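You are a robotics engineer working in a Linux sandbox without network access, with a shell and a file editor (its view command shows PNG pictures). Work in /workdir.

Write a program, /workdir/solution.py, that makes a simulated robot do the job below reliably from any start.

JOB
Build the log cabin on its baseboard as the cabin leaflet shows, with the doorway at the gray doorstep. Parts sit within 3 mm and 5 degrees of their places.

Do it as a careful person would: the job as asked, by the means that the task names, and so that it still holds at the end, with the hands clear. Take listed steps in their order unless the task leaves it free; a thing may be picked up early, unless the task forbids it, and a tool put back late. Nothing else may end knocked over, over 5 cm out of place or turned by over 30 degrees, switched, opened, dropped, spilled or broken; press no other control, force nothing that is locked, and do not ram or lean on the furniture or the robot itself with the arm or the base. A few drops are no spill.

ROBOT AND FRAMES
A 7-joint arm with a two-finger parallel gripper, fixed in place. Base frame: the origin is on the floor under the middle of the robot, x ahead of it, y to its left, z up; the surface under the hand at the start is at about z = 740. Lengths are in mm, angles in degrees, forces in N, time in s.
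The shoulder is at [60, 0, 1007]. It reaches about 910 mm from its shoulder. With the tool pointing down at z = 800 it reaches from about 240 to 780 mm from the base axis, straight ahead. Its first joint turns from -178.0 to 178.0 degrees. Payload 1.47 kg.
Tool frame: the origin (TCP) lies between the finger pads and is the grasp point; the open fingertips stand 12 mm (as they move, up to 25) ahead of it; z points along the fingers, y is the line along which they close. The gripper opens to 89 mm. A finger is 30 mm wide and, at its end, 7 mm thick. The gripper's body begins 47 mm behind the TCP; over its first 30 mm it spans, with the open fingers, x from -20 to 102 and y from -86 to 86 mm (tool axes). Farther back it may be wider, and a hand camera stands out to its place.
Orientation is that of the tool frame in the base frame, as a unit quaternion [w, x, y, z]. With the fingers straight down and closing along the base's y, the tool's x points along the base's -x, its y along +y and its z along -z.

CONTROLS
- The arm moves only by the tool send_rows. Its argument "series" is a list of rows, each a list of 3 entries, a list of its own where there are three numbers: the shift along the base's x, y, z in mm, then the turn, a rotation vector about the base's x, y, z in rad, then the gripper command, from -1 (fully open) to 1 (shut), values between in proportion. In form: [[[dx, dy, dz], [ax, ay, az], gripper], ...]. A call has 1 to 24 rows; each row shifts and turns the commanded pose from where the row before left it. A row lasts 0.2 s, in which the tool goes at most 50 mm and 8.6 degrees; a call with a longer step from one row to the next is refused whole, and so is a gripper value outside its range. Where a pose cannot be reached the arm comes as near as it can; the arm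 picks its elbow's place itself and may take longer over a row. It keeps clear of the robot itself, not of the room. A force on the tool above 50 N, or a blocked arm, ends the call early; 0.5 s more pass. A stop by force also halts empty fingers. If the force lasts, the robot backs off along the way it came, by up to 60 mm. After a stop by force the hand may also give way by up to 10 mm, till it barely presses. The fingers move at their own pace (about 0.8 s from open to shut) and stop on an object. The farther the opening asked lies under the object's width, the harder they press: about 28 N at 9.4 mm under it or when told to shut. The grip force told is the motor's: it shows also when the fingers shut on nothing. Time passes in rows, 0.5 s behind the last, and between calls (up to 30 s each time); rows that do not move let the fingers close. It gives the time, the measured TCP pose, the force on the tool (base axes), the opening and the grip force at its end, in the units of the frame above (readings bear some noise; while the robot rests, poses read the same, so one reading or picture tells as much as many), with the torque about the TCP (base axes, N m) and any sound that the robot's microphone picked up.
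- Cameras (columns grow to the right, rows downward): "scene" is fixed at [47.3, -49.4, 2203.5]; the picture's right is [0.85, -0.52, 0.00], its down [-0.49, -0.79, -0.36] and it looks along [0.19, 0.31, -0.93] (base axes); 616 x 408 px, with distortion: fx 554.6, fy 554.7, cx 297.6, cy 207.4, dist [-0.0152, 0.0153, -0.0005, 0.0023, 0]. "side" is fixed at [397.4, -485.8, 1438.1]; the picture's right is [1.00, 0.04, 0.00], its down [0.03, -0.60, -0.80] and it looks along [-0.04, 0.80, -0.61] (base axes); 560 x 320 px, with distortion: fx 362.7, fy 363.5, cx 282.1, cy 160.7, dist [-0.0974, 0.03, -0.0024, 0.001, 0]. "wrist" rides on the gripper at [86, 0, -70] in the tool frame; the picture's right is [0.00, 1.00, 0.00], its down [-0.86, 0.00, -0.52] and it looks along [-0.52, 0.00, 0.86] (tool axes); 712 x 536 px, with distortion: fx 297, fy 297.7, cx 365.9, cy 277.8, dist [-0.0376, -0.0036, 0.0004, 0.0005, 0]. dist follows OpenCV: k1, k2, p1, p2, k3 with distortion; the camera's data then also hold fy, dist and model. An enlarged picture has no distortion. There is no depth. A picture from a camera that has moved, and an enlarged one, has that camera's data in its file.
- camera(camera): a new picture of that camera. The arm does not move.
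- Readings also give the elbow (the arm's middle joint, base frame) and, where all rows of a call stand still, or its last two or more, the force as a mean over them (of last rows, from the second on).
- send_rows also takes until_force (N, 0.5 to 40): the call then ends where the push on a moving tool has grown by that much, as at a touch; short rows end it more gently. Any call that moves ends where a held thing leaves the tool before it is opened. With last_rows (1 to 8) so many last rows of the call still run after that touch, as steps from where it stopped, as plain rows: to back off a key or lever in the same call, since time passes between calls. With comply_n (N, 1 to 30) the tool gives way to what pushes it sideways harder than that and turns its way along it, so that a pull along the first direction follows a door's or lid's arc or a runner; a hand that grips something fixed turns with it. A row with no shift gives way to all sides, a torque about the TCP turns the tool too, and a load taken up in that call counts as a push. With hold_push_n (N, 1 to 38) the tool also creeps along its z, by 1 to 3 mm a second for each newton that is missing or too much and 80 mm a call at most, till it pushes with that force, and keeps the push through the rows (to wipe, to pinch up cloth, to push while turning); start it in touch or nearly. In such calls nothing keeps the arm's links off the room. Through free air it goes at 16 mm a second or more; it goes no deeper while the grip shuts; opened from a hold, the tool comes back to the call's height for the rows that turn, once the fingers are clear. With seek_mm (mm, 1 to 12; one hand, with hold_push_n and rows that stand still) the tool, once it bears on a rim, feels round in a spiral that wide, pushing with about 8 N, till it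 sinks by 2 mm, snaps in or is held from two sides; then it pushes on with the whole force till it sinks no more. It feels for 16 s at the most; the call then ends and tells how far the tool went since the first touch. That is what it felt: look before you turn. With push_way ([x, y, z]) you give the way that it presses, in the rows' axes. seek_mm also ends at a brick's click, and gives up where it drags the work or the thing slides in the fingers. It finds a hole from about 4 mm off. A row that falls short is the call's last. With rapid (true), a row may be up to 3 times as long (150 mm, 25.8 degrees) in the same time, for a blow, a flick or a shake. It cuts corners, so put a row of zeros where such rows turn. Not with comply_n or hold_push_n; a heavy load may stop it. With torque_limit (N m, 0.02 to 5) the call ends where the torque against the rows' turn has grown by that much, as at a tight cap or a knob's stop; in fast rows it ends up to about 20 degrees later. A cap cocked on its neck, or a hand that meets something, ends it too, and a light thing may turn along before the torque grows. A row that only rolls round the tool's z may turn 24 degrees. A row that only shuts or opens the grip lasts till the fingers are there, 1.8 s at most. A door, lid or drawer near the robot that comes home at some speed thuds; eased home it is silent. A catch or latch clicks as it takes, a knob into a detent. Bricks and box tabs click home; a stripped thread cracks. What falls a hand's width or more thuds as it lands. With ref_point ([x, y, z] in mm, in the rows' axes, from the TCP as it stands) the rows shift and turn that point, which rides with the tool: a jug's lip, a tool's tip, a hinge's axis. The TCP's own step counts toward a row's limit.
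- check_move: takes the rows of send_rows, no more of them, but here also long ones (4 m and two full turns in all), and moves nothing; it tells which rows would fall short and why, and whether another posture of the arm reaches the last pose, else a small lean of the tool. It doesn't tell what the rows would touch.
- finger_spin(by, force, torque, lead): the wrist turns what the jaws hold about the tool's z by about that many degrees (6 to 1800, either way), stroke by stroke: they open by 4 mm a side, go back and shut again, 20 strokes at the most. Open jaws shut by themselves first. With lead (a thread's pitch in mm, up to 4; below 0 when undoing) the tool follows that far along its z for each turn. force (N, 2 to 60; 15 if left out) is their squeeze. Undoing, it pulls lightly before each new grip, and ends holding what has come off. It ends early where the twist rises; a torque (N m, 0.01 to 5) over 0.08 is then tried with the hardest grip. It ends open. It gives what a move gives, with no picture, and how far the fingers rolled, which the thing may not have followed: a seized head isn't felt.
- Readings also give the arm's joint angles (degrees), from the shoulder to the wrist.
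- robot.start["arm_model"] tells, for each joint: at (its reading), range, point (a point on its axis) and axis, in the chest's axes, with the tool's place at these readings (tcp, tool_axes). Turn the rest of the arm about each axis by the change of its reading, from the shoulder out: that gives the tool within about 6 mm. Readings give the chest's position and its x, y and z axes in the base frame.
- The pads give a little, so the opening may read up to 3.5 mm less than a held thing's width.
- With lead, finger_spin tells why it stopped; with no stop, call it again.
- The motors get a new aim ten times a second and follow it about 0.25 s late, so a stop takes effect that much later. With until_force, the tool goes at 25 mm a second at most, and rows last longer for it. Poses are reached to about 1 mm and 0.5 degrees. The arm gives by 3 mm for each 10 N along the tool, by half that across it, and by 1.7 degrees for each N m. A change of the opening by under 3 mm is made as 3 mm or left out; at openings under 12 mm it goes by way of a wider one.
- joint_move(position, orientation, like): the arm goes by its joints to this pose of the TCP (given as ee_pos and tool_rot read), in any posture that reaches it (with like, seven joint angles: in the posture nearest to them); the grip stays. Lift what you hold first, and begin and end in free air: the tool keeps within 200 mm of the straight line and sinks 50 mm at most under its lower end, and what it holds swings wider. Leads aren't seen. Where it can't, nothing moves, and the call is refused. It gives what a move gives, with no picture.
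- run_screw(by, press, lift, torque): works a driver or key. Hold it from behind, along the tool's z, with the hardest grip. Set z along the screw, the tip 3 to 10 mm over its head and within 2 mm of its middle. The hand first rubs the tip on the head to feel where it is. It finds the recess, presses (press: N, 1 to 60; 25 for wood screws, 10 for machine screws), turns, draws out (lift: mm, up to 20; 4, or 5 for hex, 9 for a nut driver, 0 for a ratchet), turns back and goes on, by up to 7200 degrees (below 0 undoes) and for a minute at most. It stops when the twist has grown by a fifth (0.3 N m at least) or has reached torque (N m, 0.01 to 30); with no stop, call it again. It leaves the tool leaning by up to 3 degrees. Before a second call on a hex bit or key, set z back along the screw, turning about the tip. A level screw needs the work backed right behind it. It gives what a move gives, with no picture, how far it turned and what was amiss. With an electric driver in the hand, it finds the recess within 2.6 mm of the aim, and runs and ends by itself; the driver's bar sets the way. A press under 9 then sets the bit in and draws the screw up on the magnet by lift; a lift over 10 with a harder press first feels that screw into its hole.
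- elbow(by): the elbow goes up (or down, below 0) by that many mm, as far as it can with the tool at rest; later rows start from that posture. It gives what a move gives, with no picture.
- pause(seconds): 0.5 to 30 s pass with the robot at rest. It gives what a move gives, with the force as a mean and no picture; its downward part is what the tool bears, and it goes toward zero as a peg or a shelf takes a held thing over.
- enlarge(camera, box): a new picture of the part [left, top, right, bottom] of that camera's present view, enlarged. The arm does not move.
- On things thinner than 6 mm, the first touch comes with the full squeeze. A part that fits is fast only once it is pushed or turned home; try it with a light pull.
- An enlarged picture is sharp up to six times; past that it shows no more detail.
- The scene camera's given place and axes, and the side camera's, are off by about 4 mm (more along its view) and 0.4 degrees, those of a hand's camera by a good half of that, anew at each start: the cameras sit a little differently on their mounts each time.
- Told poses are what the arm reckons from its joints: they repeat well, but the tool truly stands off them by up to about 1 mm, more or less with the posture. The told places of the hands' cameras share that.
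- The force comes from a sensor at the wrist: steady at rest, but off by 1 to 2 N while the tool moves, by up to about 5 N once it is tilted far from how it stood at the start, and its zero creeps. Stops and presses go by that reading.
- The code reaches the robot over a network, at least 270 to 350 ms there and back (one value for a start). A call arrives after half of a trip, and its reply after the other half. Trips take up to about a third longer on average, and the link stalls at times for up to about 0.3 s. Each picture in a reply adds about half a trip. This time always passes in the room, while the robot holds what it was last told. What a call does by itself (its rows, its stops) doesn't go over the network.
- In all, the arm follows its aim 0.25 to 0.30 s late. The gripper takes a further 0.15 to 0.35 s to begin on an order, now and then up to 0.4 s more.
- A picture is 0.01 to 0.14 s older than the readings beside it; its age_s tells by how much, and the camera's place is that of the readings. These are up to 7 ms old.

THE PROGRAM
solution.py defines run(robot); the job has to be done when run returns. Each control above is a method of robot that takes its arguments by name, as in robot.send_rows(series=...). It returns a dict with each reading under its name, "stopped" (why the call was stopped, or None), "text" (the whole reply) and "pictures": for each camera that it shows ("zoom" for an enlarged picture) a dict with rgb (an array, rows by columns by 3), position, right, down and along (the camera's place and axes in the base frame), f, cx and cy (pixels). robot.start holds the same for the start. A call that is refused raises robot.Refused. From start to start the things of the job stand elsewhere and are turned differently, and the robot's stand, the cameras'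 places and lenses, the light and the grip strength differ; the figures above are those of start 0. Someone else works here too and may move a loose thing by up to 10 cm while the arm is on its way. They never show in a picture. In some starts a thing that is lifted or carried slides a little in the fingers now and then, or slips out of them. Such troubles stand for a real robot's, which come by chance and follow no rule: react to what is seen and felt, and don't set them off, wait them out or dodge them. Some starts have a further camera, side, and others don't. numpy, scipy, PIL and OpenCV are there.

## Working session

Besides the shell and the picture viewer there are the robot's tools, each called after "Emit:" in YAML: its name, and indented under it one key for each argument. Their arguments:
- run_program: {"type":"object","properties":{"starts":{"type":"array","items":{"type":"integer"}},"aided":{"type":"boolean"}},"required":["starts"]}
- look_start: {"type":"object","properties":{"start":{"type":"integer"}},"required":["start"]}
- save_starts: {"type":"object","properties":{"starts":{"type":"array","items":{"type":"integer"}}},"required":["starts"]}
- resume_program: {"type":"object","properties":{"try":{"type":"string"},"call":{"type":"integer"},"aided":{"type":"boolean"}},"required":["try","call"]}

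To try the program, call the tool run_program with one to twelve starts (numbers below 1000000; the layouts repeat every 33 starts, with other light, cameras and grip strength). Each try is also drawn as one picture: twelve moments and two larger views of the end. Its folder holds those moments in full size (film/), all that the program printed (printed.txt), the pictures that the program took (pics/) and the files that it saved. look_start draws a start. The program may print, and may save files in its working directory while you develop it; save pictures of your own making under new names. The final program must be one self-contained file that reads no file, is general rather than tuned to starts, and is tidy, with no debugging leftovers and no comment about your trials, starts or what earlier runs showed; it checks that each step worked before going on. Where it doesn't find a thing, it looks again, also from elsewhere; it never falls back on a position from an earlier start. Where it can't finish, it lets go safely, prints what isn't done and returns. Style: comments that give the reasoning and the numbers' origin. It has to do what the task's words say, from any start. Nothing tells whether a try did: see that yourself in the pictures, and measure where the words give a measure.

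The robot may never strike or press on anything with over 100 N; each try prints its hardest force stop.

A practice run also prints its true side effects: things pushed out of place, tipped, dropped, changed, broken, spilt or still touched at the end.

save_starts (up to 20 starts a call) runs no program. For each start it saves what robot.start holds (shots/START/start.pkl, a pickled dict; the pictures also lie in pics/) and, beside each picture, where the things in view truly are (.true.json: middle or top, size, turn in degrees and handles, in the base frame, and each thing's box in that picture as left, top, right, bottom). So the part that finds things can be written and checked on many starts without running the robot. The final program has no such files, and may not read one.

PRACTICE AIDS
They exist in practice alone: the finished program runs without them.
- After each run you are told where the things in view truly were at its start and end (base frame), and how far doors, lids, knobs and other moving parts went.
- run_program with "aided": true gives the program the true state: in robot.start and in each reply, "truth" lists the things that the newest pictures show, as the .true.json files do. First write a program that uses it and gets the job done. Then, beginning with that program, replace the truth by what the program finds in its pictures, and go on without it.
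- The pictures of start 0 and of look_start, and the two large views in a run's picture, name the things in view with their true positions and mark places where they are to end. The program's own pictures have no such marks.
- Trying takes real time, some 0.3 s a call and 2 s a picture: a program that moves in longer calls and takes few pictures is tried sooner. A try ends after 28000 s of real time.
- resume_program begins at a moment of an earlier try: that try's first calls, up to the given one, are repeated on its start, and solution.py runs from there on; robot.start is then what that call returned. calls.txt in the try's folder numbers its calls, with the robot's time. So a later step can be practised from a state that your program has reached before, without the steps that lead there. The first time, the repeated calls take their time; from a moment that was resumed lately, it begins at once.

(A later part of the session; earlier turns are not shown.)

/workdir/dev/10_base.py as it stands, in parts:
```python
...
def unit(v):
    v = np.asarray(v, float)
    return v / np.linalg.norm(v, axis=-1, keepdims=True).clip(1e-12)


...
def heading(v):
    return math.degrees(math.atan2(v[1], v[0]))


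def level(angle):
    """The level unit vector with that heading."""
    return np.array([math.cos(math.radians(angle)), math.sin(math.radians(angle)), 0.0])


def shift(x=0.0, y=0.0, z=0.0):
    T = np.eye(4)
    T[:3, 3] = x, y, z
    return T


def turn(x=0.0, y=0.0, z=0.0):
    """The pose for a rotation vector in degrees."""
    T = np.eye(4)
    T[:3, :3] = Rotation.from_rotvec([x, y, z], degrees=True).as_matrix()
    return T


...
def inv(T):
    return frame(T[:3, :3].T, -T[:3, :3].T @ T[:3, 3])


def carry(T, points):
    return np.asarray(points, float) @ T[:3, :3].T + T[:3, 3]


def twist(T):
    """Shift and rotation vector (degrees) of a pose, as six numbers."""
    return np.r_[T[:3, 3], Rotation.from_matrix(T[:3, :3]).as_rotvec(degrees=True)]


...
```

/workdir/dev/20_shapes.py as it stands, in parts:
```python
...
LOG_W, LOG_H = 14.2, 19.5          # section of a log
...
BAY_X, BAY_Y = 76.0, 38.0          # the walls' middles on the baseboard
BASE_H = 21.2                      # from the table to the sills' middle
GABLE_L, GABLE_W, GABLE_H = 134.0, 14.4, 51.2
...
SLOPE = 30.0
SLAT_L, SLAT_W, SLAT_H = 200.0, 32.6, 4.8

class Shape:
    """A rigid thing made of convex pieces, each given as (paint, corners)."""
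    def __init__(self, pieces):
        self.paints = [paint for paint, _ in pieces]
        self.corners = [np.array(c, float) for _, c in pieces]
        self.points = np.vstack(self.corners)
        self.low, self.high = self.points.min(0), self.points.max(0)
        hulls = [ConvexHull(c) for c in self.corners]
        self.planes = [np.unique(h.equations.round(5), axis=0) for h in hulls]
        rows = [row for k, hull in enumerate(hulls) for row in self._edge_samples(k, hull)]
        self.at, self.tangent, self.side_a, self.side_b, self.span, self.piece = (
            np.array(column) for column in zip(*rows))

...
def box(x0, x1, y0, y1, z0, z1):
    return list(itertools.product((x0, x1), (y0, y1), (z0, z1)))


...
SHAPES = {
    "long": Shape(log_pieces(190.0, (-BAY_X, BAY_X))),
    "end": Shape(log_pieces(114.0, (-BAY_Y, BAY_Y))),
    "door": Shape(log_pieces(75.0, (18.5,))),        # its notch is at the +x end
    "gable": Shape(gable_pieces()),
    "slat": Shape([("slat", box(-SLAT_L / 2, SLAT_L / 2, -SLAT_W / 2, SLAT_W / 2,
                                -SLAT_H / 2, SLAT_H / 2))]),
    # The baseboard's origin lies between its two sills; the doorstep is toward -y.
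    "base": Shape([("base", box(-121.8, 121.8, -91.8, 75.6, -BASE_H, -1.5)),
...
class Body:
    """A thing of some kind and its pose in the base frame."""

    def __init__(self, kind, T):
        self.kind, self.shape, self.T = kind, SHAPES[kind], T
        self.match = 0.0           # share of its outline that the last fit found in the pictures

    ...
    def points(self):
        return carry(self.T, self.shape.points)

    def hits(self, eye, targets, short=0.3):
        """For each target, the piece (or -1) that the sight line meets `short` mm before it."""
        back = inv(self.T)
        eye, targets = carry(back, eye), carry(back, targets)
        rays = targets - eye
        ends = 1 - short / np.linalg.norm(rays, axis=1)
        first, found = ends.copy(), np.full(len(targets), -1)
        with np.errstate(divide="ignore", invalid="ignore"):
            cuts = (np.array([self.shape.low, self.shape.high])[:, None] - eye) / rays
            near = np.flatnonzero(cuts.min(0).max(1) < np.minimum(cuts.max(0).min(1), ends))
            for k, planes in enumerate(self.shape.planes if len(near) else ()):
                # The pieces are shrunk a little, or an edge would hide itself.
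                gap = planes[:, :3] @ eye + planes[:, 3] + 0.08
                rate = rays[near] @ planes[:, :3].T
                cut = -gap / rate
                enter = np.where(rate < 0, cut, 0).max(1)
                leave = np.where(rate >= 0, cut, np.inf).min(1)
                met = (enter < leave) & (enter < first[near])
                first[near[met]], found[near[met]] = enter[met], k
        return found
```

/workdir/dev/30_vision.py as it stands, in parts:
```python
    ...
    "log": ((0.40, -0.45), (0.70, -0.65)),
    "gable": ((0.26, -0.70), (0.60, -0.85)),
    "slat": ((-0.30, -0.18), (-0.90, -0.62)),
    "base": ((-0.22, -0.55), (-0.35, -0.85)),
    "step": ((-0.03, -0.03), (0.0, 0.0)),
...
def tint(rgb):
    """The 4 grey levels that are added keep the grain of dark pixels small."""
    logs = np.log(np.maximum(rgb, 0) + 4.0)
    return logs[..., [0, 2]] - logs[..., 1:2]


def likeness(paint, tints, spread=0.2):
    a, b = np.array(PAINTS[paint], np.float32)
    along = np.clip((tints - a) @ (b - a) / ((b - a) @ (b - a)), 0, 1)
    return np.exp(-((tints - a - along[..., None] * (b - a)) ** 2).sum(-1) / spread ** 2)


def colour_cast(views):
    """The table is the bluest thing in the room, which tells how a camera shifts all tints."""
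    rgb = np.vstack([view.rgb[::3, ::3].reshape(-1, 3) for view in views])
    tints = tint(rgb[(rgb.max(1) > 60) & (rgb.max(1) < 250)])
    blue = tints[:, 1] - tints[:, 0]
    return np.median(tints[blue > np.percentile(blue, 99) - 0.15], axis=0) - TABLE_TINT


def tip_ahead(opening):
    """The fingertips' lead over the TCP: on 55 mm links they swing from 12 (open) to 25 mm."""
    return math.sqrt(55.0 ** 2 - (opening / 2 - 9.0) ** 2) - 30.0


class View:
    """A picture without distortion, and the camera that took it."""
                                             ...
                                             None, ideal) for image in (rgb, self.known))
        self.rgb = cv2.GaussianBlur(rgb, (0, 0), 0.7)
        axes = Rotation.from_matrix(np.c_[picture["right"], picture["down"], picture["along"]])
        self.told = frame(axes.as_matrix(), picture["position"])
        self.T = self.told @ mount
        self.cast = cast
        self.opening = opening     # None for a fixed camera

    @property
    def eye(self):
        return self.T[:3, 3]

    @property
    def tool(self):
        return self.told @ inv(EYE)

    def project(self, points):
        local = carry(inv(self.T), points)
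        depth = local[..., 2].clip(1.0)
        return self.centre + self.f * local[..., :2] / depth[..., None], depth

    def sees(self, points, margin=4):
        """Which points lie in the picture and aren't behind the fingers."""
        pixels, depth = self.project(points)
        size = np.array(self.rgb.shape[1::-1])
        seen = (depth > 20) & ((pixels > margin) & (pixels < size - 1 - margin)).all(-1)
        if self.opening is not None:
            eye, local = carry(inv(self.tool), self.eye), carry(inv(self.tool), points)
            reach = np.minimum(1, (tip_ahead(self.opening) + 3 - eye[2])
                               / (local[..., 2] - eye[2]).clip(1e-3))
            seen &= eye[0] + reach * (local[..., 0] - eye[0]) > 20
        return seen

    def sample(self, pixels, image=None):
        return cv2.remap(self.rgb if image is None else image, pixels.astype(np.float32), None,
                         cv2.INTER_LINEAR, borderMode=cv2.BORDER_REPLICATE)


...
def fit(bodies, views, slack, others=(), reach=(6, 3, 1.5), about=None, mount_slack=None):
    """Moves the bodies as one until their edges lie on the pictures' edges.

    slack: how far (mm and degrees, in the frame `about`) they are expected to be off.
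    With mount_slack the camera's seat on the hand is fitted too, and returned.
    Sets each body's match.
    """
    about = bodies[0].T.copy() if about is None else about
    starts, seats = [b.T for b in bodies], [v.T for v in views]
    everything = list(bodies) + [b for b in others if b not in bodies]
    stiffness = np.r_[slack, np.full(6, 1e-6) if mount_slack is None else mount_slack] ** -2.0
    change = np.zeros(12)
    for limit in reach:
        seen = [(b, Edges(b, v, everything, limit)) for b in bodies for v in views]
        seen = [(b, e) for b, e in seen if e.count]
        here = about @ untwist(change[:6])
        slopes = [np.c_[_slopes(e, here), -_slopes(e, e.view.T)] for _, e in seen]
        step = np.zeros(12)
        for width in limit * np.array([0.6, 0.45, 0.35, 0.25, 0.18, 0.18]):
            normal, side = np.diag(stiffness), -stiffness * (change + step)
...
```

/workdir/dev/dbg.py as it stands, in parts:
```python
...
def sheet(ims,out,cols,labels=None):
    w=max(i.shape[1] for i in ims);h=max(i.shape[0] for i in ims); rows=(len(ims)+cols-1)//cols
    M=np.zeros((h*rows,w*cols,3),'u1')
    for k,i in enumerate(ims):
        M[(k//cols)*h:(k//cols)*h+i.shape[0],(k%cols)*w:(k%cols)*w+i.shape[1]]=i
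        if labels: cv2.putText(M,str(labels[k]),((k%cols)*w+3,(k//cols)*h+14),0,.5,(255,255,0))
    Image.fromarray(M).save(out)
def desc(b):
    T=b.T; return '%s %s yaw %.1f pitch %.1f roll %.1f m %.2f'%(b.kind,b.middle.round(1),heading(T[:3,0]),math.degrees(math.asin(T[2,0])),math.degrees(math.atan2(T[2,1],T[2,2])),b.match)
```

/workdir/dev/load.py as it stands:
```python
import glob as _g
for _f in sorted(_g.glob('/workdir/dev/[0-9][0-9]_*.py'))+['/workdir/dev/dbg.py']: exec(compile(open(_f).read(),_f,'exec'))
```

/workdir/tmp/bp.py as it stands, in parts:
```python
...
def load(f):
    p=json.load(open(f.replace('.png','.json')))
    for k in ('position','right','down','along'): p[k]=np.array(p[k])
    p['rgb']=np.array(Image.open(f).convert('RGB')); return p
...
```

View /workdir/tmp/a.png

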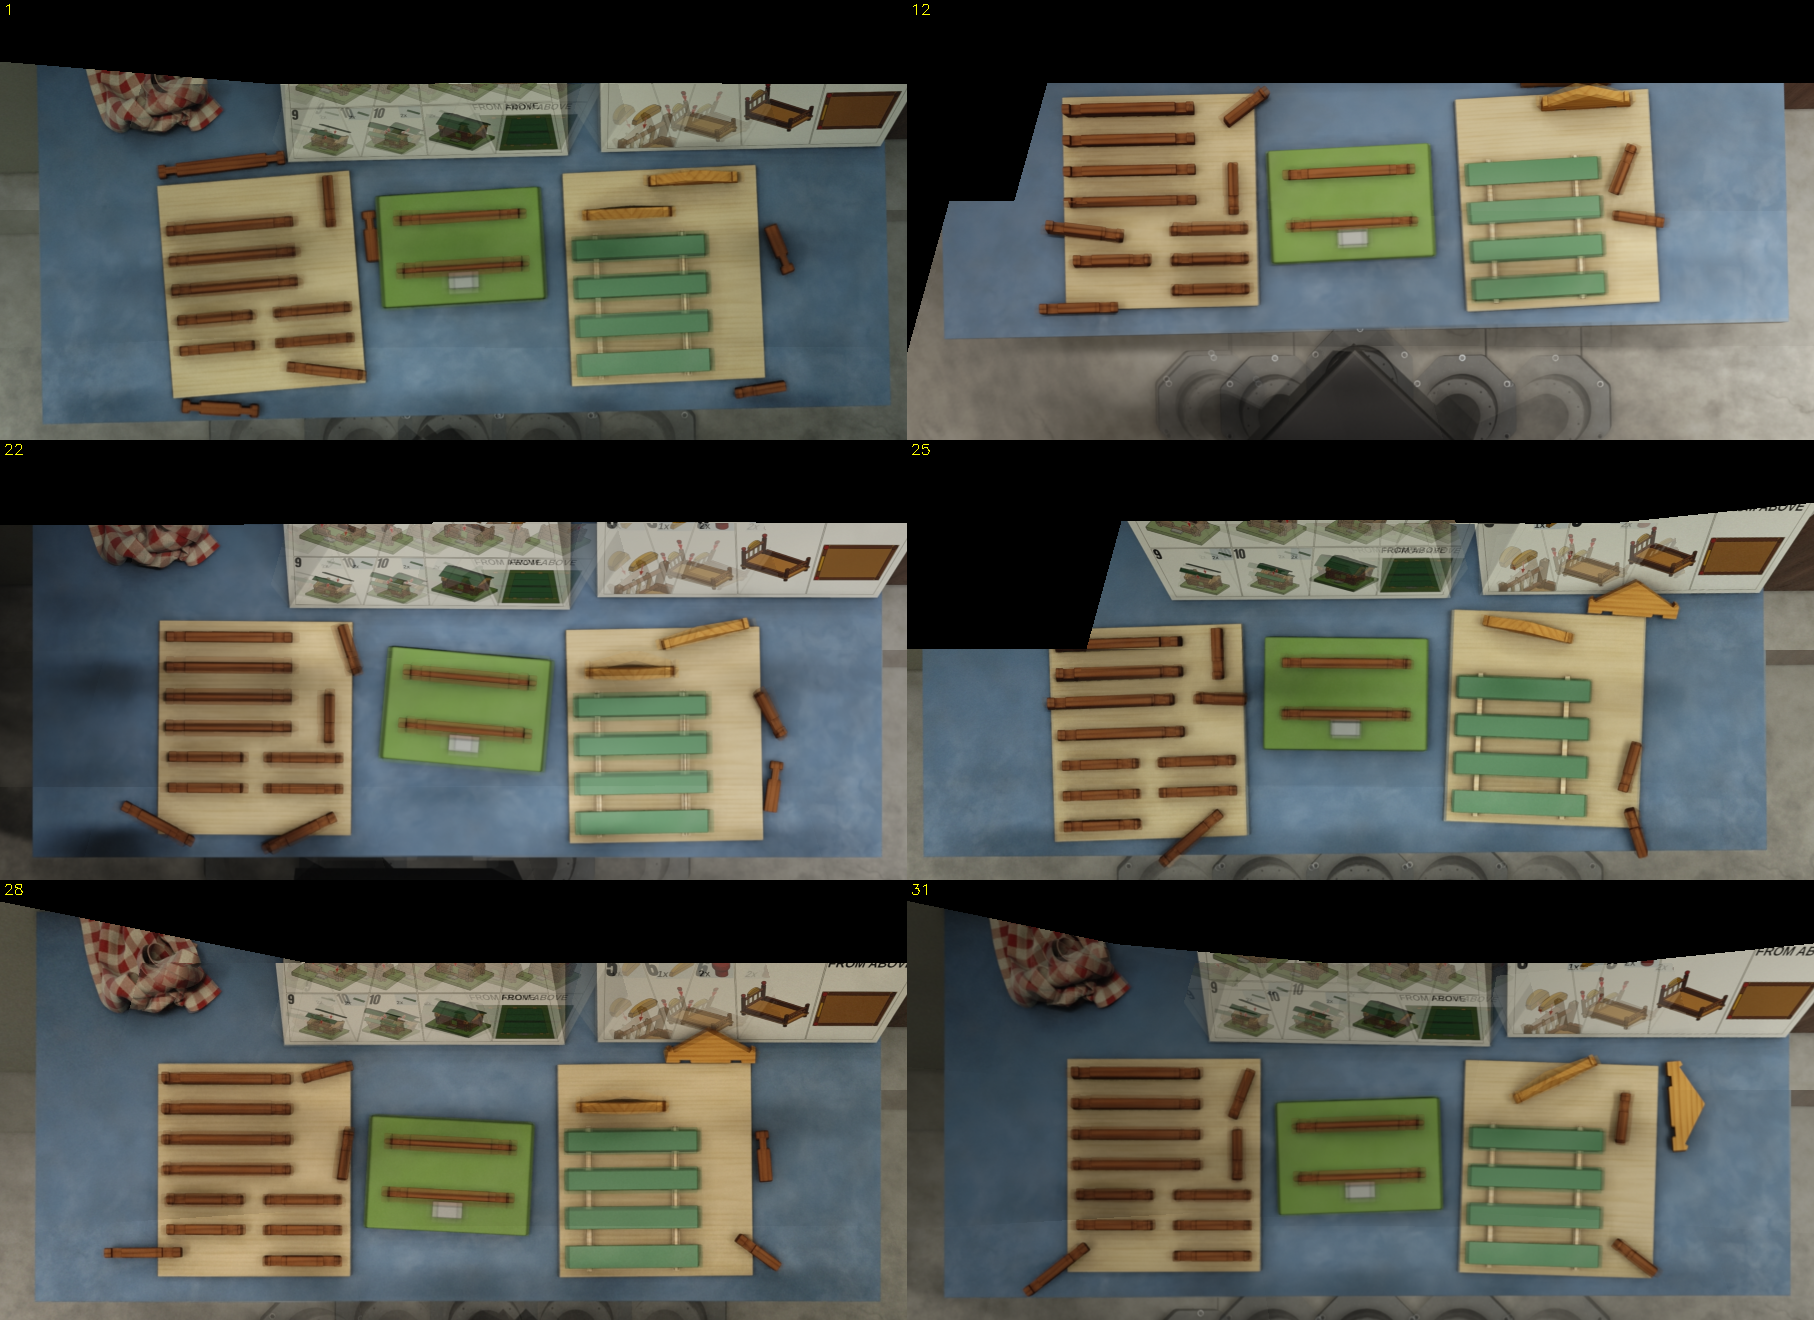

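```bash
cd /workdir
cat > tmp/t9.py <<'E'
exec(open('/workdir/dev/load.py').read())
# leaflet lean by photo-consistency, paints by truth
for s in (22,31):
    log=pickle.load(open(f'runs/011_start{s}/log.pkl','rb')); F=log['F']
    V=[View(p,89) for t,p in log['views']]
    res=[]
    foot={22:368,31:372}[s]
    for lean in range(10,46,3):
      for f in range(foot-12,foot+13,4):
        u,h=np.meshgrid(np.arange(-200,140,3.),np.arange(10,90,3.))
        P=carry(F,np.stack([u,f+h*math.tan(math.radians(lean)),h],-1))
        G=np.array([np.where(v.sees(P),np.log(v.sample(v.project(P)[0]).mean(2)+10),np.nan) for v in V])
        G-=np.nanmedian(G,axis=(1,2),keepdims=True)
        ok=(~np.isnan(G)).sum(0)>1
        res.append((np.nanstd(G,0)[ok].mean().round(4),lean,f))
    print(sorted(res)[:4])
import collections
for s in (1,2,12,22,25,28,31):
    log=pickle.load(open(f'runs/011_start{s}/log.pkl','rb')); F=log['F']
    V=[View(p,89) for t,p in log['views'] if t=='s']; cast=colour_cast(V)
    th=json.load(open(f'shots/{s}/pics/000_scene.true.json'))['things']
    D=collections.defaultdict(list)
    for t in th:
        c=np.array(t['centre']); k=t['name'].split()[-1]
        P=c+np.outer(np.linspace(-15,15,9),level(t['yaw']))+[0,0,t['foot_top_z'][1]-c[2]-(5 if k=='gable' else 0 if k=='log' else 11)]
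        for v in V:
            if v.sees(P).all(): r=v.sample(v.project(P[None])[0])[0]; D[k].append(np.c_[tint(r)-cast,r.max(1)])
    print(s,cast,{k:np.percentile(np.vstack(d),[10,50,90],axis=0).T.round(2).tolist() for k,d in D.items() if k!='x'})
E
python3 -W ignore tmp/t9.py
```

```text
[(np.float32(0.1725), 37, 356), (np.float32(0.1827), 34, 356), (np.float32(0.1847), 43, 356), (np.float32(0.1868), 37, 360)]
[(np.float32(0.1329), 34, 368), (np.float32(0.1387), 31, 372), (np.float32(0.1444), 31, 368), (np.float32(0.1462), 37, 368)]
1 [-0.   -0.05] {'baseboard': [[-0.33, -0.26, -0.26], [-0.79, -0.67, -0.66], [77.75, 142.09, 148.6]], 'log': [[0.47, 0.51, 0.56], [-0.61, -0.56, -0.51], [83.51, 103.82, 116.76]], 'gable': [[0.3, 0.32, 0.35], [-0.82, -0.79, -0.76], [159.34, 164.34, 172.45]]}
2 [0.03 0.03] {'baseboard': [[-0.29, -0.28, -0.27], [-0.62, -0.59, -0.57], [121.35, 140.7, 147.71]], 'log': [[0.41, 0.44, 0.51], [-0.55, -0.51, -0.47], [87.44, 111.96, 124.57]], 'gable': [[0.25, 0.27, 0.31], [-0.76, -0.7, -0.65], [160.67, 170.06, 177.92]]}
12 [ 0.09 -0.05] {'baseboard': [[-0.28, -0.28, -0.27], [-0.6, -0.59, -0.58], [148.72, 154.34, 156.53]], 'log': [[0.39, 0.42, 0.47], [-0.57, -0.54, -0.51], [109.71, 127.37, 145.16]]}
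22 [ 0.05 -0.02] {'baseboard': [[-0.28, -0.26, -0.25], [-0.67, -0.58, -0.56], [124.37, 160.68, 181.67]], 'log': [[0.42, 0.45, 0.54], [-0.57, -0.54, -0.5], [92.14, 118.67, 136.85]], 'gable': [[0.21, 0.26, 0.33], [-0.81, -0.69, -0.62], [141.27, 189.67, 204.01]]}
25 [ 0.04 -0.05] {'baseboard': [[-0.32, -0.29, -0.28], [-0.75, -0.64, -0.62], [100.1, 145.98, 157.46]], 'log': [[0.41, 0.46, 0.5], [-0.57, -0.53, -0.49], [99.77, 112.5, 129.99]], 'gable': [[0.25, 0.29, 0.32], [-0.85, -0.76, -0.73], [170.16, 179.67, 192.34]]}
28 [ 0.09 -0.07] {'baseboard': [[-0.29, -0.27, -0.26], [-0.68, -0.61, -0.59], [122.94, 140.27, 148.58]], 'log': [[0.44, 0.46, 0.52], [-0.62, -0.57, -0.52], [101.16, 117.43, 124.8]], 'gable': [[0.25, 0.27, 0.34], [-0.84, -0.75, -0.71], [153.46, 180.19, 192.93]]}
31 [ 0.05 -0.05] {'baseboard': [[-0.28, -0.27, -0.27], [-0.71, -0.65, -0.63], [100.58, 127.79, 134.27]], 'log': [[0.46, 0.52, 0.56], [-0.6, -0.56, -0.53], [74.04, 89.56, 108.36]], 'gable': [[0.25, 0.28, 0.32], [-0.83, -0.76, -0.71], [158.56, 172.82, 184.11]]}
```

```bash
cd /workdir && python3 - <<'E'
s=open('dev/20_shapes.py').read()
s=s.replace('''        rows = [row for k, hull''','''        # For keeping clear of it, pieces that lie in one row count as one solid.
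        lanes = {}
        for paint, corners in zip(self.paints, self.corners):
            lanes.setdefault((paint, round(corners[:, 1].mean())), []).extend(corners)
        self.solids = [np.unique(ConvexHull(c).equations.round(5), axis=0) for c in lanes.values()]
        rows = [row for k, hull''')
s=s.replace('''    # The baseboard's origin lies''','''    "board": Shape([("board", box(-145, 145, -159.5, 159.5, 0, BOARD_H))]),
    # The baseboard's origin lies''')
s=s.replace('''SLAT_L, SLAT_W''','''BOARD_H = 9.0                      # the two boards on which the parts are laid out
SLAT_L, SLAT_W''',1)
s=s.replace('''    def __init__(self, kind, T):
        self.kind, self.shape, self.T = kind, SHAPES[kind], T''','''    def __init__(self, kind, T, shape=None):
        self.kind, self.shape, self.T = kind, shape or SHAPES[kind], T''')
s=s.replace('''    def hits(self''','''    @property
    def size(self):
        return self.shape.high - self.shape.low

    def near(self, other, gap):
        """A rough test: may the two be within that gap?"""
        spans = np.linalg.norm(self.size) + np.linalg.norm(other.size)
        return np.linalg.norm(self.middle - other.middle) < spans / 2 + gap

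    def distance(self, points):
        """How far each point lies outside the body, at the least; below 0 inside."""
        local = carry(inv(self.T), points)
        found = np.maximum(local - self.shape.high, self.shape.low - local).max(-1)
        close = found < 25
        found[close] = np.min([(local[close] @ planes[:, :3].T + planes[:, 3]).max(-1, initial=-99)
                               for planes in self.shape.solids], axis=0)
        return found

    def hits(self''')
open('dev/20_shapes.py','w').write(s)
s=open('dev/30_vision.py').read()
s=s.replace('''    "gable": ((0.26, -0.70), (0.60, -0.85)),''','''    "gable": ((0.26, -0.72), (0.56, -0.88)),''')
s=s.replace('''    "base": ((-0.22, -0.55), (-0.35, -0.85)),''','''    "base": ((-0.26, -0.57), (-0.36, -0.85)),''')
s=s.replace('''    def sample(self''','''    def covered(self, bodies, spare=1.5):
        """A mask of the pixels that the bodies take up, with some mm to spare."""
        mask = np.zeros(self.known.shape, np.uint8)
        for body in bodies:
            for corners in body.shape.corners:
                pixels, depth = self.project(carry(body.T, corners))
                if depth.min() > 20:
                    outline = cv2.convexHull(pixels.round().astype(np.int32))
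                    cv2.fillConvexPoly(mask, outline, 1)
                    cv2.polylines(mask, [outline], True, 1, 1 + int(2 * spare * self.f / depth.min()))
        return mask

    def sample(self''')
s=s.replace('''    everything = list(bodies) + [b for b in others if b not in bodies]
''','''    everything = list(bodies) + [b for b in others if b not in bodies
                                 and any(b.near(own, 40) for own in bodies)]
''')
open('dev/30_vision.py','w').write(s)
E
cat > dev/35_world.py <<'E'
# ---------------------------------------------------------------- the table and what lies on it

TABLE_Z = 740.0                    # as the task tells it; a touch makes it exact later
LEAFLET_LEAN = 30.0                # the leaflets lean back by 33 degrees or more
WOOD = ("log", "gable")


def disc(cells):
    return cv2.getStructuringElement(cv2.MORPH_ELLIPSE, (int(cells) | 1,) * 2)


def blobs(mask, least):
    """The connected parts of a mask that have at least so many cells, largest first."""
    count, labels, stats, _ = cv2.connectedComponentsWithStats(mask.astype(np.uint8))
    order = sorted(range(1, count), key=lambda k: -stats[k, cv2.CC_STAT_AREA])
    return [labels == k for k in order if stats[k, cv2.CC_STAT_AREA] >= least]


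class Grid:
    """A level raster of points around the origin of T, on which pictures are laid flat."""

    def __init__(self, T, half_x, half_y, cell):
        x, y = np.meshgrid(np.arange(-half_x, half_x, cell), np.arange(-half_y, half_y, cell))
        self.T, self.cell = T, cell
        self.points = carry(T, np.stack([x, y, 0 * x], -1))

    def share(self, views, paints, hiding=(), spread=0.2):
        """How much each cell looks like one of the paints, as a mean of the views that show it."""
        total, count = np.zeros((2,) + self.points.shape[:2])
        for view in views:
            pixels = view.project(self.points)[0]
            seen = view.sees(self.points) & (view.sample(pixels, view.covered(hiding)) == 0)
            rgb = view.sample(pixels)[seen]
            tints = tint(rgb) - view.cast
            total[seen] += np.max([likeness(paint, tints, spread) for paint in paints], axis=0)
            count[seen] += 1
        return total / (count + 0.1)

    def footprint(self, bodies, spare=0.0):
        mask = np.zeros(self.points.shape[:2], np.uint8)
        back = inv(self.T)
        for body in bodies:
            cells = (carry(back, body.points) - carry(back, self.points[0, 0]))[:, :2] / self.cell
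            cv2.fillConvexPoly(mask, cv2.convexHull(cells.round().astype(np.int32)), 1)
        return cv2.dilate(mask, disc(2 * spare / self.cell)) > 0

    def rectangle(self, mask):
        """The frame (x along the longer side) and the sides of the least rectangle round a mask."""
        middle, sides, yaw = cv2.minAreaRect(self.points[mask][:, :2].astype(np.float32))
        if sides[0] < sides[1]:
            sides, yaw = sides[::-1], yaw + 90
        return shift(*middle, self.T[2, 3]) @ turn(z=yaw), np.array(sides)


def find_table(views):
    """The table's frame (x to the right, y away from the robot) and its sides, or None."""
    grid = Grid(shift(z=TABLE_Z), 1300, 1300, 6.0)
    blue = (grid.share(views, ["table"], spread=0.14) > 0.55).astype(np.uint8)
    patches = blobs(cv2.morphologyEx(blue, cv2.MORPH_OPEN, disc(5)), 250)
    if not patches:
        return None
    T, sides = grid.rectangle(np.any(patches, axis=0))
    return (T if T[:3, 1] @ T[:3, 3] > 0 else T @ turn(z=180)), sides


def find_base(views, table, sides):
    grid = Grid(table @ shift(z=BASE_H), *sides / 2, 3.0)
    green = (grid.share(views, ["base"]) > 0.5).astype(np.uint8)
    tries = []
    # The sills cut the green apart; the board has 244 x 168 mm.
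    for patch in blobs(cv2.morphologyEx(green, cv2.MORPH_CLOSE, disc(7)), 20000 / 9)[:1]:
        T = grid.rectangle(patch)[0]
        middle = (SHAPES["base"].low + SHAPES["base"].high) / 2
        for yaw in (0, 180):
            tries.append(Body("base", T @ turn(z=yaw) @ shift(y=-middle[1])))
            fit(tries[-1:], views, [6, 6, 4, 0.5, 0.5, 3], reach=(8, 4, 2))
    best = max(tries, key=lambda body: body.match, default=None)
    return best if best and best.match > 0.4 else None


def lying_poses(kind):
    """The ways in which a part can rest, with x along it, on ground at z = 0."""
    if kind == "slat":
        return [shift(z=SLAT_H / 2), shift(z=SLAT_H / 2 + 9.5)]        # the second: on the rails
    if kind == "gable":
        return [shift(z=LOG_H / 2)] + [shift(y=-side * 4, z=GABLE_W / 2) @ turn(x=-side * 90)
                                       for side in (-1, 1)]
    poses = [shift(z=LOG_H / 2), shift(z=LOG_W / 2) @ turn(x=90)]
    return poses + [turn(z=180) @ T for T in poses] if kind == "door" else poses


def best_bars(share, cell, kinds):
    """For each kind, the score, cell and angle of the bar that fits best into a map."""
    size = int(np.hypot(*share.shape)) + 2
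    found = {kind: (-1.0,) for kind in kinds}
    for angle in np.arange(0.0, 180.0, 3.0):
        M = cv2.getRotationMatrix2D((share.shape[1] / 2, share.shape[0] / 2), angle, 1)
        M[:, 2] += (size - np.array(share.shape[::-1])) / 2
        turned = cv2.warpAffine(share.astype(np.float32), M, (size, size))

        def mean(length, width, along=0.0, across=0.0):
            window = int(length / cell) | 1, int(width / cell) | 1
            blurred = cv2.blur(turned, window, borderType=cv2.BORDER_CONSTANT)
            return np.roll(blurred, (round(across / cell), round(along / cell)), (0, 1))

        for kind in kinds:
            length, width = (SHAPES[kind].high - SHAPES[kind].low)[:2]
            # The bar is full, also near both its ends, and the paint stops at its ends and sides.
            inside = np.minimum(*(mean(14, width - 4, s * (length / 2 - 9)) for s in (-1, 1)))
            beyond = np.maximum(*(mean(6, width - 4, s * (length / 2 + 8)) for s in (-1, 1)))
            beside = sum(mean(length, 4, 0, s * (width / 2 + 7)) for s in (-1, 1))
            score = 0.6 * mean(length - 4, width - 2) + 0.4 * inside - 0.35 * beyond - 0.15 * beside
            spot = np.unravel_index(score.argmax(), score.shape)
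            if score[spot] > found[kind][0]:
                found[kind] = score[spot], cv2.invertAffineTransform(M) @ [*spot[::-1], 1], angle
    return found


class World:
    """What is known of the things on the table."""

    def __init__(self, views, table, sides, base):
        self.table, self.sides, self.base = table.copy(), sides, base
        self.table[2, 3] = base.T[2, 3] - BASE_H
        self.placed, self.loose = [], []
        grid = Grid(self.table @ shift(z=4), *sides / 2, 3.0)
        self.boards = self._find_boards(views, grid)
        self.lumps = self._find_lumps(views, grid)

    def _find_boards(self, views, grid):
        pale = (grid.share(views, ["board"] + list(WOOD) + ["slat"], spread=0.15) > 0.5)
        bare = grid.share(views, ["board"], spread=0.12) > 0.6
        solid = cv2.morphologyEx((pale & ~grid.footprint([self.base], 9)).astype(np.uint8),
                                 cv2.MORPH_CLOSE, disc(3))
        boards = []
        for patch in blobs(cv2.morphologyEx(solid, cv2.MORPH_OPEN, disc(25)), 50000 / 9):
            edge = cv2.dilate(patch.astype(np.uint8), disc(9)) > 0
            T = grid.rectangle(cv2.morphologyEx((bare & edge).astype(np.uint8), cv2.MORPH_OPEN,
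                                                disc(3)) > 0)[0]
            board = Body("board", T @ shift(z=-4) @ turn(z=90))
            fit([board], views, [8, 8, 0.3, 0.05, 0.05, 3], [self.base], reach=(12, 5, 2))
            if board.match > 0.25:
                boards.append(board)
        return boards

    def _find_lumps(self, views, grid):
        """Whatever else hides the table: the leaflets and the cloth. They get a leaflet's slope."""
        plain = grid.share(views, ["table"] + list(WOOD)) > 0.4
        other = (~plain & ~grid.footprint(self.boards + [self.base], 9)).astype(np.uint8)
        other = cv2.morphologyEx(other, cv2.MORPH_OPEN, disc(5))
        lumps = []
        for patch in blobs(cv2.morphologyEx(other, cv2.MORPH_CLOSE, disc(5)), 4000 / 9):
            cells = carry(inv(self.table), grid.points[patch])[:, :2].astype(np.float32)
            rim = cv2.approxPolyDP(cv2.convexHull(cells), 4.0, True)[:, 0]
            if len(rim) > 2:
                corners = [(x, y + z * math.tan(math.radians(LEAFLET_LEAN)), z)
                           for x, y in rim for z in (0, 300)]
                lumps.append(Body("lump", self.table, Shape([("table", corners)])))
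        return lumps

    @property
    def cabin(self):
        return [self.base] + self.placed

    @property
    def things(self):
        return self.boards + self.cabin + self.loose

    def ground(self, points):
        """The height of the table, a board or the baseboard under each point."""
        heights = np.full(len(points), self.table[2, 3])
        for body in self.boards + [self.base]:
            slab = body.shape.corners[0]
            local = carry(inv(body.T), points)[:, :2]
            over = ((local > slab.min(0)[:2]) & (local < slab.max(0)[:2])).all(1)
            heights[over] = body.T[2, 3] + slab[:, 2].max()
        return heights

    def clearance(self, points, skip=()):
        """The least distance of the points from the table and from all that is on it."""
        least = points[:, 2].min() - self.table[2, 3]
        for body in self.things + self.lumps:
            if body not in skip and (body.kind == "lump" or
                                     points[:, 2].min() - body.points[:, 2].max() < least):
                least = min(least, body.distance(points).min())
        return least

    def discover(self, views, grid):
        """Adds the parts that the views show on the grid and that aren't known yet."""
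        new = []
        for kinds, paints in ((("slat",), ("slat",)), (("long", "end", "door", "gable"), WOOD)):
            share = grid.share(views, paints, self.placed + self.loose)
            share[grid.footprint(self.loose + self.placed, 3) | self._off_limits(grid)] = 0
            done = np.zeros(share.shape, bool)
            while True:
                patches = blobs((share > 0.45) & ~done, 450 / grid.cell ** 2)
                if not patches:
                    break
                body = self._explain(views, grid, share, patches[0], kinds)
                if body:
                    new.append(body)
                    self.loose.append(body)
                    share[grid.footprint([body], 4)] = 0
                else:
                    done |= patches[0]
        return new

    def _off_limits(self, grid):
        """Cells with prints or sills, which have the parts' colours."""
        flat = grid.points.copy()
        flat[..., 2] = self.table[2, 3] + 20
        local = carry(inv(self.base.T), flat)
        sills = (abs(local[..., 0]) < 100) & (abs(abs(local[..., 1]) - BAY_Y) < 12)
        away = (abs(carry(inv(self.table), flat)[..., :2]) > self.sides / 2 + 60).any(-1)
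        return np.any([sills, away] + [lump.distance(flat) < 0 for lump in self.lumps], axis=0)

    def _explain(self, views, grid, share, patch, kinds):
        """The part that best explains a patch of paint, or None."""
        rows, columns = np.nonzero(patch)
        top, left = max(rows.min() - 10, 0), max(columns.min() - 10, 0)
        near = share * (cv2.dilate(patch.astype(np.uint8), disc(12 / grid.cell)) > 0)
        bars = best_bars(near[top:rows.max() + 10, left:columns.max() + 10], grid.cell, kinds)
        good = max(0.25, max(bar[0] for bar in bars.values()) - 0.15)
        tries = []
        for kind, (score, cell, angle) in bars.items():
            if score < good:
                continue
            middle = grid.points[0, 0] + grid.T[:3, :2] @ (grid.cell * (cell + [left, top]))
            bar = shift(*middle[:2]) @ turn(z=heading(grid.T[:3, 0]) + angle)
            half = SHAPES[kind].high[0] - 5
            ends = self.ground(carry(bar, [[-half, 0, 0], [0, 0, 0], [half, 0, 0]]))
            if ends[1] < ends.max():                           # it leans over a board's edge
                bar = bar @ shift(z=ends[::2].mean()) @ turn(
                    y=math.degrees((ends[0] - ends[2]) / (2 * half)))
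            else:
                bar = bar @ shift(z=ends[1])
            close = [view for view in views if view.sees(bar[:3, 3], 20)]
            for pose in lying_poses(kind):
                body = Body(kind, bar @ pose)
                self.refit(body, close, reach=(8, 4, 2))
                tries.append((body.match + 0.3 * score, body))
        best = max(tries, key=lambda item: item[0], default=(0, None))[1]
        self.tries = tries
        return best if best and best.match > 0.3 else None

    def refit(self, body, views, reach=(4, 2, 1.5)):
        roll = 15 if body.kind == "gable" else 4
        fit([body], views, [5, 5, 5, roll, 6, 6], self.cabin + self.loose, reach)


E
cat > tmp/t10.py <<'E'
exec(open('/workdir/dev/load.py').read())
import sys
def truth(s): return json.load(open(f'shots/{s%33}/pics/000_scene.true.json'))['things']
ims=[]
for s in map(int,sys.argv[1:]):
    t0=time.time()
    log=pickle.load(open(glob.glob(f'runs/01[1-9]_start{s}/log.pkl')[-1],'rb'))
    V=[View(p,89) for t,p in log['views']]; cast=colour_cast(V)
    for v in V: v.cast=cast
    table,sides=find_table(V); sides[1]=max(sides[1],595)
    table=table@shift(y=(595-find_table(V)[1][1])/2)
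    base=find_base(V,table,sides)
    z=log['touch'][1][2,3]-tip_ahead(0)+1.5; base.T[2,3]=z
    mount=fit([base],V,[4,4,.2,.2,.2,1],reach=(4,2,1.5),mount_slack=[3,3,3,.4,.4,.4])
    print(s,sides.round(),desc(base),'mount',twist(mount),'table z',round(z-BASE_H,1))
    w=World(V,table,sides,base); t1=time.time()
    g=Grid(w.table@shift(z=16),*sides/2+30,2.)
    w.discover(V,g); print(' boards',[(b.match.round(2)) for b in w.boards],'lumps',len(w.lumps),'parts',{k:sum(b.kind==k for b in w.loose) for k in ('long','end','door','gable','slat')},'t %.0f %.0f'%(t1-t0,time.time()-t1))
    for b in w.loose:
        tr=min(truth(s),key=lambda t:np.linalg.norm(b.middle-t['centre'])); e=b.middle-tr['centre']
        tilt=math.degrees(math.acos(abs(b.T[2,2])))
        if np.linalg.norm(e)>3 and b.kind!='slat' or b.match<.6 or (abs(tilt-min(tr['tilt'],180-tr['tilt']))>3 and b.kind!='slat'): print('   ',desc(b),'|',tr['name'],e.round(1),tr['tilt'])
    P=g.points[::-1]; acc=0;n=0
    for v in V[:10]:
        ok=v.sees(P); ww=ok*unit(v.eye-P)[...,2]**12
        acc=acc+v.sample(v.project(P)[0])*ww[...,None]; n=n+ww
    im=cv2.resize((acc/(n[...,None]+1e-9)).astype('u1'),None,fx=1.4,fy=1.4)
    f=lambda Q:np.int32(np.c_[(carry(inv(g.T),Q)-carry(inv(g.T),P[0,0]))[:,:2]*[1,-1]/2*1.4])
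    for b in w.things+w.lumps:
        Q=b.points if b.kind!='lump' else b.points[::2]
        cv2.polylines(im,[cv2.convexHull(f(Q))],True,(255,255,0) if abs(b.T[2,2])>.7 else (255,0,255))
        if b.kind=='door': cv2.circle(im,tuple(f(carry(b.T,[[18.5,0,0]]))[0]),2,(0,255,255),-1)
    ims.append(im)
sheet(ims,'tmp/a.png',2,sys.argv[1:])
E
python3 tmp/t10.py 1 2 22 25 28 31
```

```text
1 [1281.  595.] base [409.  373.4 756.4] yaw -42.9 pitch -0.1 roll -0.0 m 0.76 mount [-0.86 -0.97  1.57  0.11  0.19 -0.03] table z 741.9
 boards [np.float64(0.79), np.float64(0.8)] lumps 1 parts {'long': 4, 'end': 6, 'door': 4, 'gable': 2, 'slat': 4} t 3 5
    slat [553.8 139.5 762.8] yaw -43.6 pitch 0.3 roll -0.4 m 0.56 | cabin gable [-65.2 -87.5 -12.2] 0
    slat [514.7  98.4 763. ] yaw -43.5 pitch 0.4 roll 0.2 m 0.58 | cabin gable [-104.3 -128.6  -12. ] 0
    long [192.1 645.9 760.1] yaw -41.7 pitch 0.1 roll -4.2 m 0.76 | long wall log [-0.9  0.9  1.1] 0
    gable [722.5 192.7 776.4] yaw -43.7 pitch -0.3 roll 0.1 m 0.80 | cabin gable [103.5 -34.3   1.4] 0
    end [135.8 393.6 759.6] yaw 127.2 pitch 0.2 roll -3.0 m 0.77 | end wall log [-1.2  1.6  0.6] 0
    door [320.6 564.7 761.1] yaw -131.8 pitch -0.2 roll -2.2 m 0.73 | doorway log [-1.4  1.7  2.1] 0
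    door [737.9  27.  748.4] yaw -114.7 pitch 0.7 roll 93.2 m 0.73 | doorway log [-0.1  1.   1.4] 90
2 [1278.  595.] base [448.8 179.3 756. ] yaw -95.0 pitch -0.0 roll -0.1 m 0.73 mount [-0.65  1.62 -1.5  -0.18  0.1   0.13] table z 741.7
 boards [np.float64(0.76), np.float64(0.76)] lumps 1 parts {'long': 4, 'end': 6, 'door': 4, 'gable': 2, 'slat': 4} t 3 4
    slat [435.8 -99.5 762.3] yaw -89.9 pitch 0.2 roll -1.7 m 0.56 | cabin gable [-101.2   77.5  -12.7] 0
    slat [492.5 -99.5 762.2] yaw -90.0 pitch 0.2 roll 0.9 m 0.58 | cabin gable [-44.5  77.5 -12.8] 0
    slat [378.8 -99.5 762.3] yaw -89.9 pitch 0.4 roll -3.1 m 0.51 | doorway log [-29.2 155.5   3.3] 0
    long [585.6 513.7 760.1] yaw -89.2 pitch 0.2 roll -4.2 m 0.83 | long wall log [-0.4  0.7  1.1] 0
    gable [ 590.7 -184.5  776.2] yaw -90.0 pitch -0.4 roll 0.2 m 0.77 | cabin gable [53.7 -7.5  1.2] 0
    end [314.9 543.4 760.1] yaw -89.2 pitch 0.7 roll 2.9 m 0.81 | end wall log [-0.1  1.4  1.1] 0
    end [360.1 543.9 760.3] yaw -89.2 pitch 0.8 roll 3.2 m 0.81 | end wall log [0.1 0.9 1.3] 0
    end [362.1 398.  759.7] yaw -89.2 pitch -0.1 roll 3.4 m 0.78 | end wall log [0.1 1.  0.7] 0
22 [1283.  595.] base [423.3 -42.3 756.1] yaw -94.9 pitch 0.0 roll 0.0 m 0.73 mount [ 0.57  0.62  5.22 -0.16  0.32  0.07] table z 741.7
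 boards [np.float64(0.72), np.float64(0.7)] lumps 1 parts {'long': 4, 'end': 6, 'door': 4, 'gable': 2, 'slat': 4} t 3 5
    slat [ 427.2 -303.8  762.8] yaw -89.0 pitch 0.2 roll 0.2 m 0.56 | cabin gable [-52.8 -15.8 -12.2] 0
    slat [ 313.  -306.4  761.2] yaw -89.1 pitch -0.1 roll -1.2 m 0.56 | cabin gable [-167.   -18.4  -13.8] 0
    long [486.4 313.4 760.2] yaw -90.5 pitch 0.1 roll 8.4 m 0.68 | long wall log [0.4 0.4 1.2] 0
    long [531.  313.1 759. ] yaw -90.4 pitch 0.3 roll -5.4 m 0.82 | long wall log [-0.   1.1  0. ] 0
    gable [ 534.9 -400.1  776.3] yaw -76.1 pitch 0.0 roll -0.2 m 0.77 | cabin gable [  54.9 -112.1    1.3] 0
    door [ 307.4 -503.7  748.2] yaw -6.7 pitch 1.3 roll 84.9 m 0.72 | doorway log [-0.6 -0.7  1.2] 90
25 [1273.  595.] base [408.  431.3 755.7] yaw -46.2 pitch 0.1 roll 0.0 m 0.76 mount [ 1.36  1.27 -3.97 -0.18  0.13 -0.14] table z 741.3
 boards [np.float64(0.76), np.float64(0.65)] lumps 1 parts {'long': 3, 'end': 6, 'door': 4, 'gable': 3, 'slat': 4} t 3 5
    slat [557.3 207.7 762.3] yaw 132.3 pitch -0.2 roll 0.5 m 0.58 | cabin gable [-110.7  -96.3  -12.7] 0
    gable [811.6 223.1 761.8] yaw 130.6 pitch 0.8 roll 55.1 m 0.73 | cabin gable [143.6 -80.9 -13.2] 0
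    long [190.5 694.6 760.4] yaw -43.5 pitch -0.1 roll -5.1 m 0.78 | long wall log [-0.5 -0.4  1.4] 0
    long [129.2 630.4 760.1] yaw -43.7 pitch 0.2 roll 5.7 m 0.69 | long wall log [0.2 0.4 1.1] 0
    gable [244.3 704.6 787.4] yaw -43.5 pitch -1.9 roll 3.1 m 0.56 | long wall log [ 22.3 -23.4  28.4] 0
    end [ 11.7 555.  760. ] yaw -43.5 pitch 0.7 roll 3.1 m 0.82 | end wall log [-0.3  0.   1. ] 0
    end [ 42.8 587.7 759.9] yaw -43.6 pitch 0.7 roll 3.1 m 0.82 | end wall log [-0.2  0.7  0.9] 0
28 [1281.  598.] base [254.  440.5 756.6] yaw -47.9 pitch 0.0 roll 0.0 m 0.74 mount [-0.1  -0.47 -0.42 -0.09  0.08 -0.14] table z 741.3
 boards [np.float64(0.58), np.float64(0.69)] lumps 2 parts {'long': 4, 'end': 6, 'door': 4, 'gable': 2, 'slat': 3} t 3 5
    slat [483.5 283.3 763.2] yaw -44.4 pitch 0.2 roll 0.8 m 0.57 | cabin gable [-25.5 -47.7 -11.8] 0
    slat [403.8 201.8 762.9] yaw -44.3 pitch 0.2 roll -0.8 m 0.52 | cabin gable [-105.2 -129.2  -12.1] 0
    gable [663.6 296.  769.1] yaw -45.7 pitch 0.3 roll -25.5 m 0.50 | cabin gable [154.6 -35.   -5.9] 0
    long [120.7 777.7 758.7] yaw -44.9 pitch -0.6 roll -5.3 m 0.80 | long wall log [ 0.7 -0.3 -0.3] 0
    door [608.8 127.3 749. ] yaw 50.2 pitch 0.3 roll 85.1 m 0.77 | doorway log [ 0.8 -0.7  2. ] 90
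    door [233.4 680.  760.2] yaw 150.0 pitch -0.3 roll 3.9 m 0.74 | doorway log [ 0.4 -0.   1.2] 0
31 [1281.  595.] base [411.  456.6 756.8] yaw -43.1 pitch 0.1 roll 0.1 m 0.73 mount [ 0.13 -0.28 -1.06 -0.1   0.31 -0.  ] table z 742.4
 boards [np.float64(0.77), np.float64(0.77)] lumps 1 parts {'long': 4, 'end': 6, 'door': 4, 'gable': 2, 'slat': 4} t 3 5
    slat [575.1 247.3 764. ] yaw 133.3 pitch -0.1 roll 0.4 m 0.58 | cabin gable [-122.9  -81.7  -11. ] 0
    slat [533.3 207.9 764. ] yaw 133.3 pitch -0.3 roll 5.2 m 0.52 | doorway log [-62.7 150.9   5. ] 0
    gable [813.  162.9 750. ] yaw 49.3 pitch 0.1 roll 87.2 m 0.68 | doorway log [ 83.  -54.1  -9. ] 0
    long [261.5 778.3 760.6] yaw -45.0 pitch 0.1 roll -3.5 m 0.82 | long wall log [-0.5  0.3  1.6] 0
    door [282.7 587.3 761.1] yaw -135.0 pitch -0.7 roll -3.2 m 0.68 | doorway log [-0.3  0.3  2.1] 0
    door [597.1  57.7 761.9] yaw 97.6 pitch 0.6 roll -0.4 m 0.78 | doorway log [1.1 0.7 2.9] 0
```

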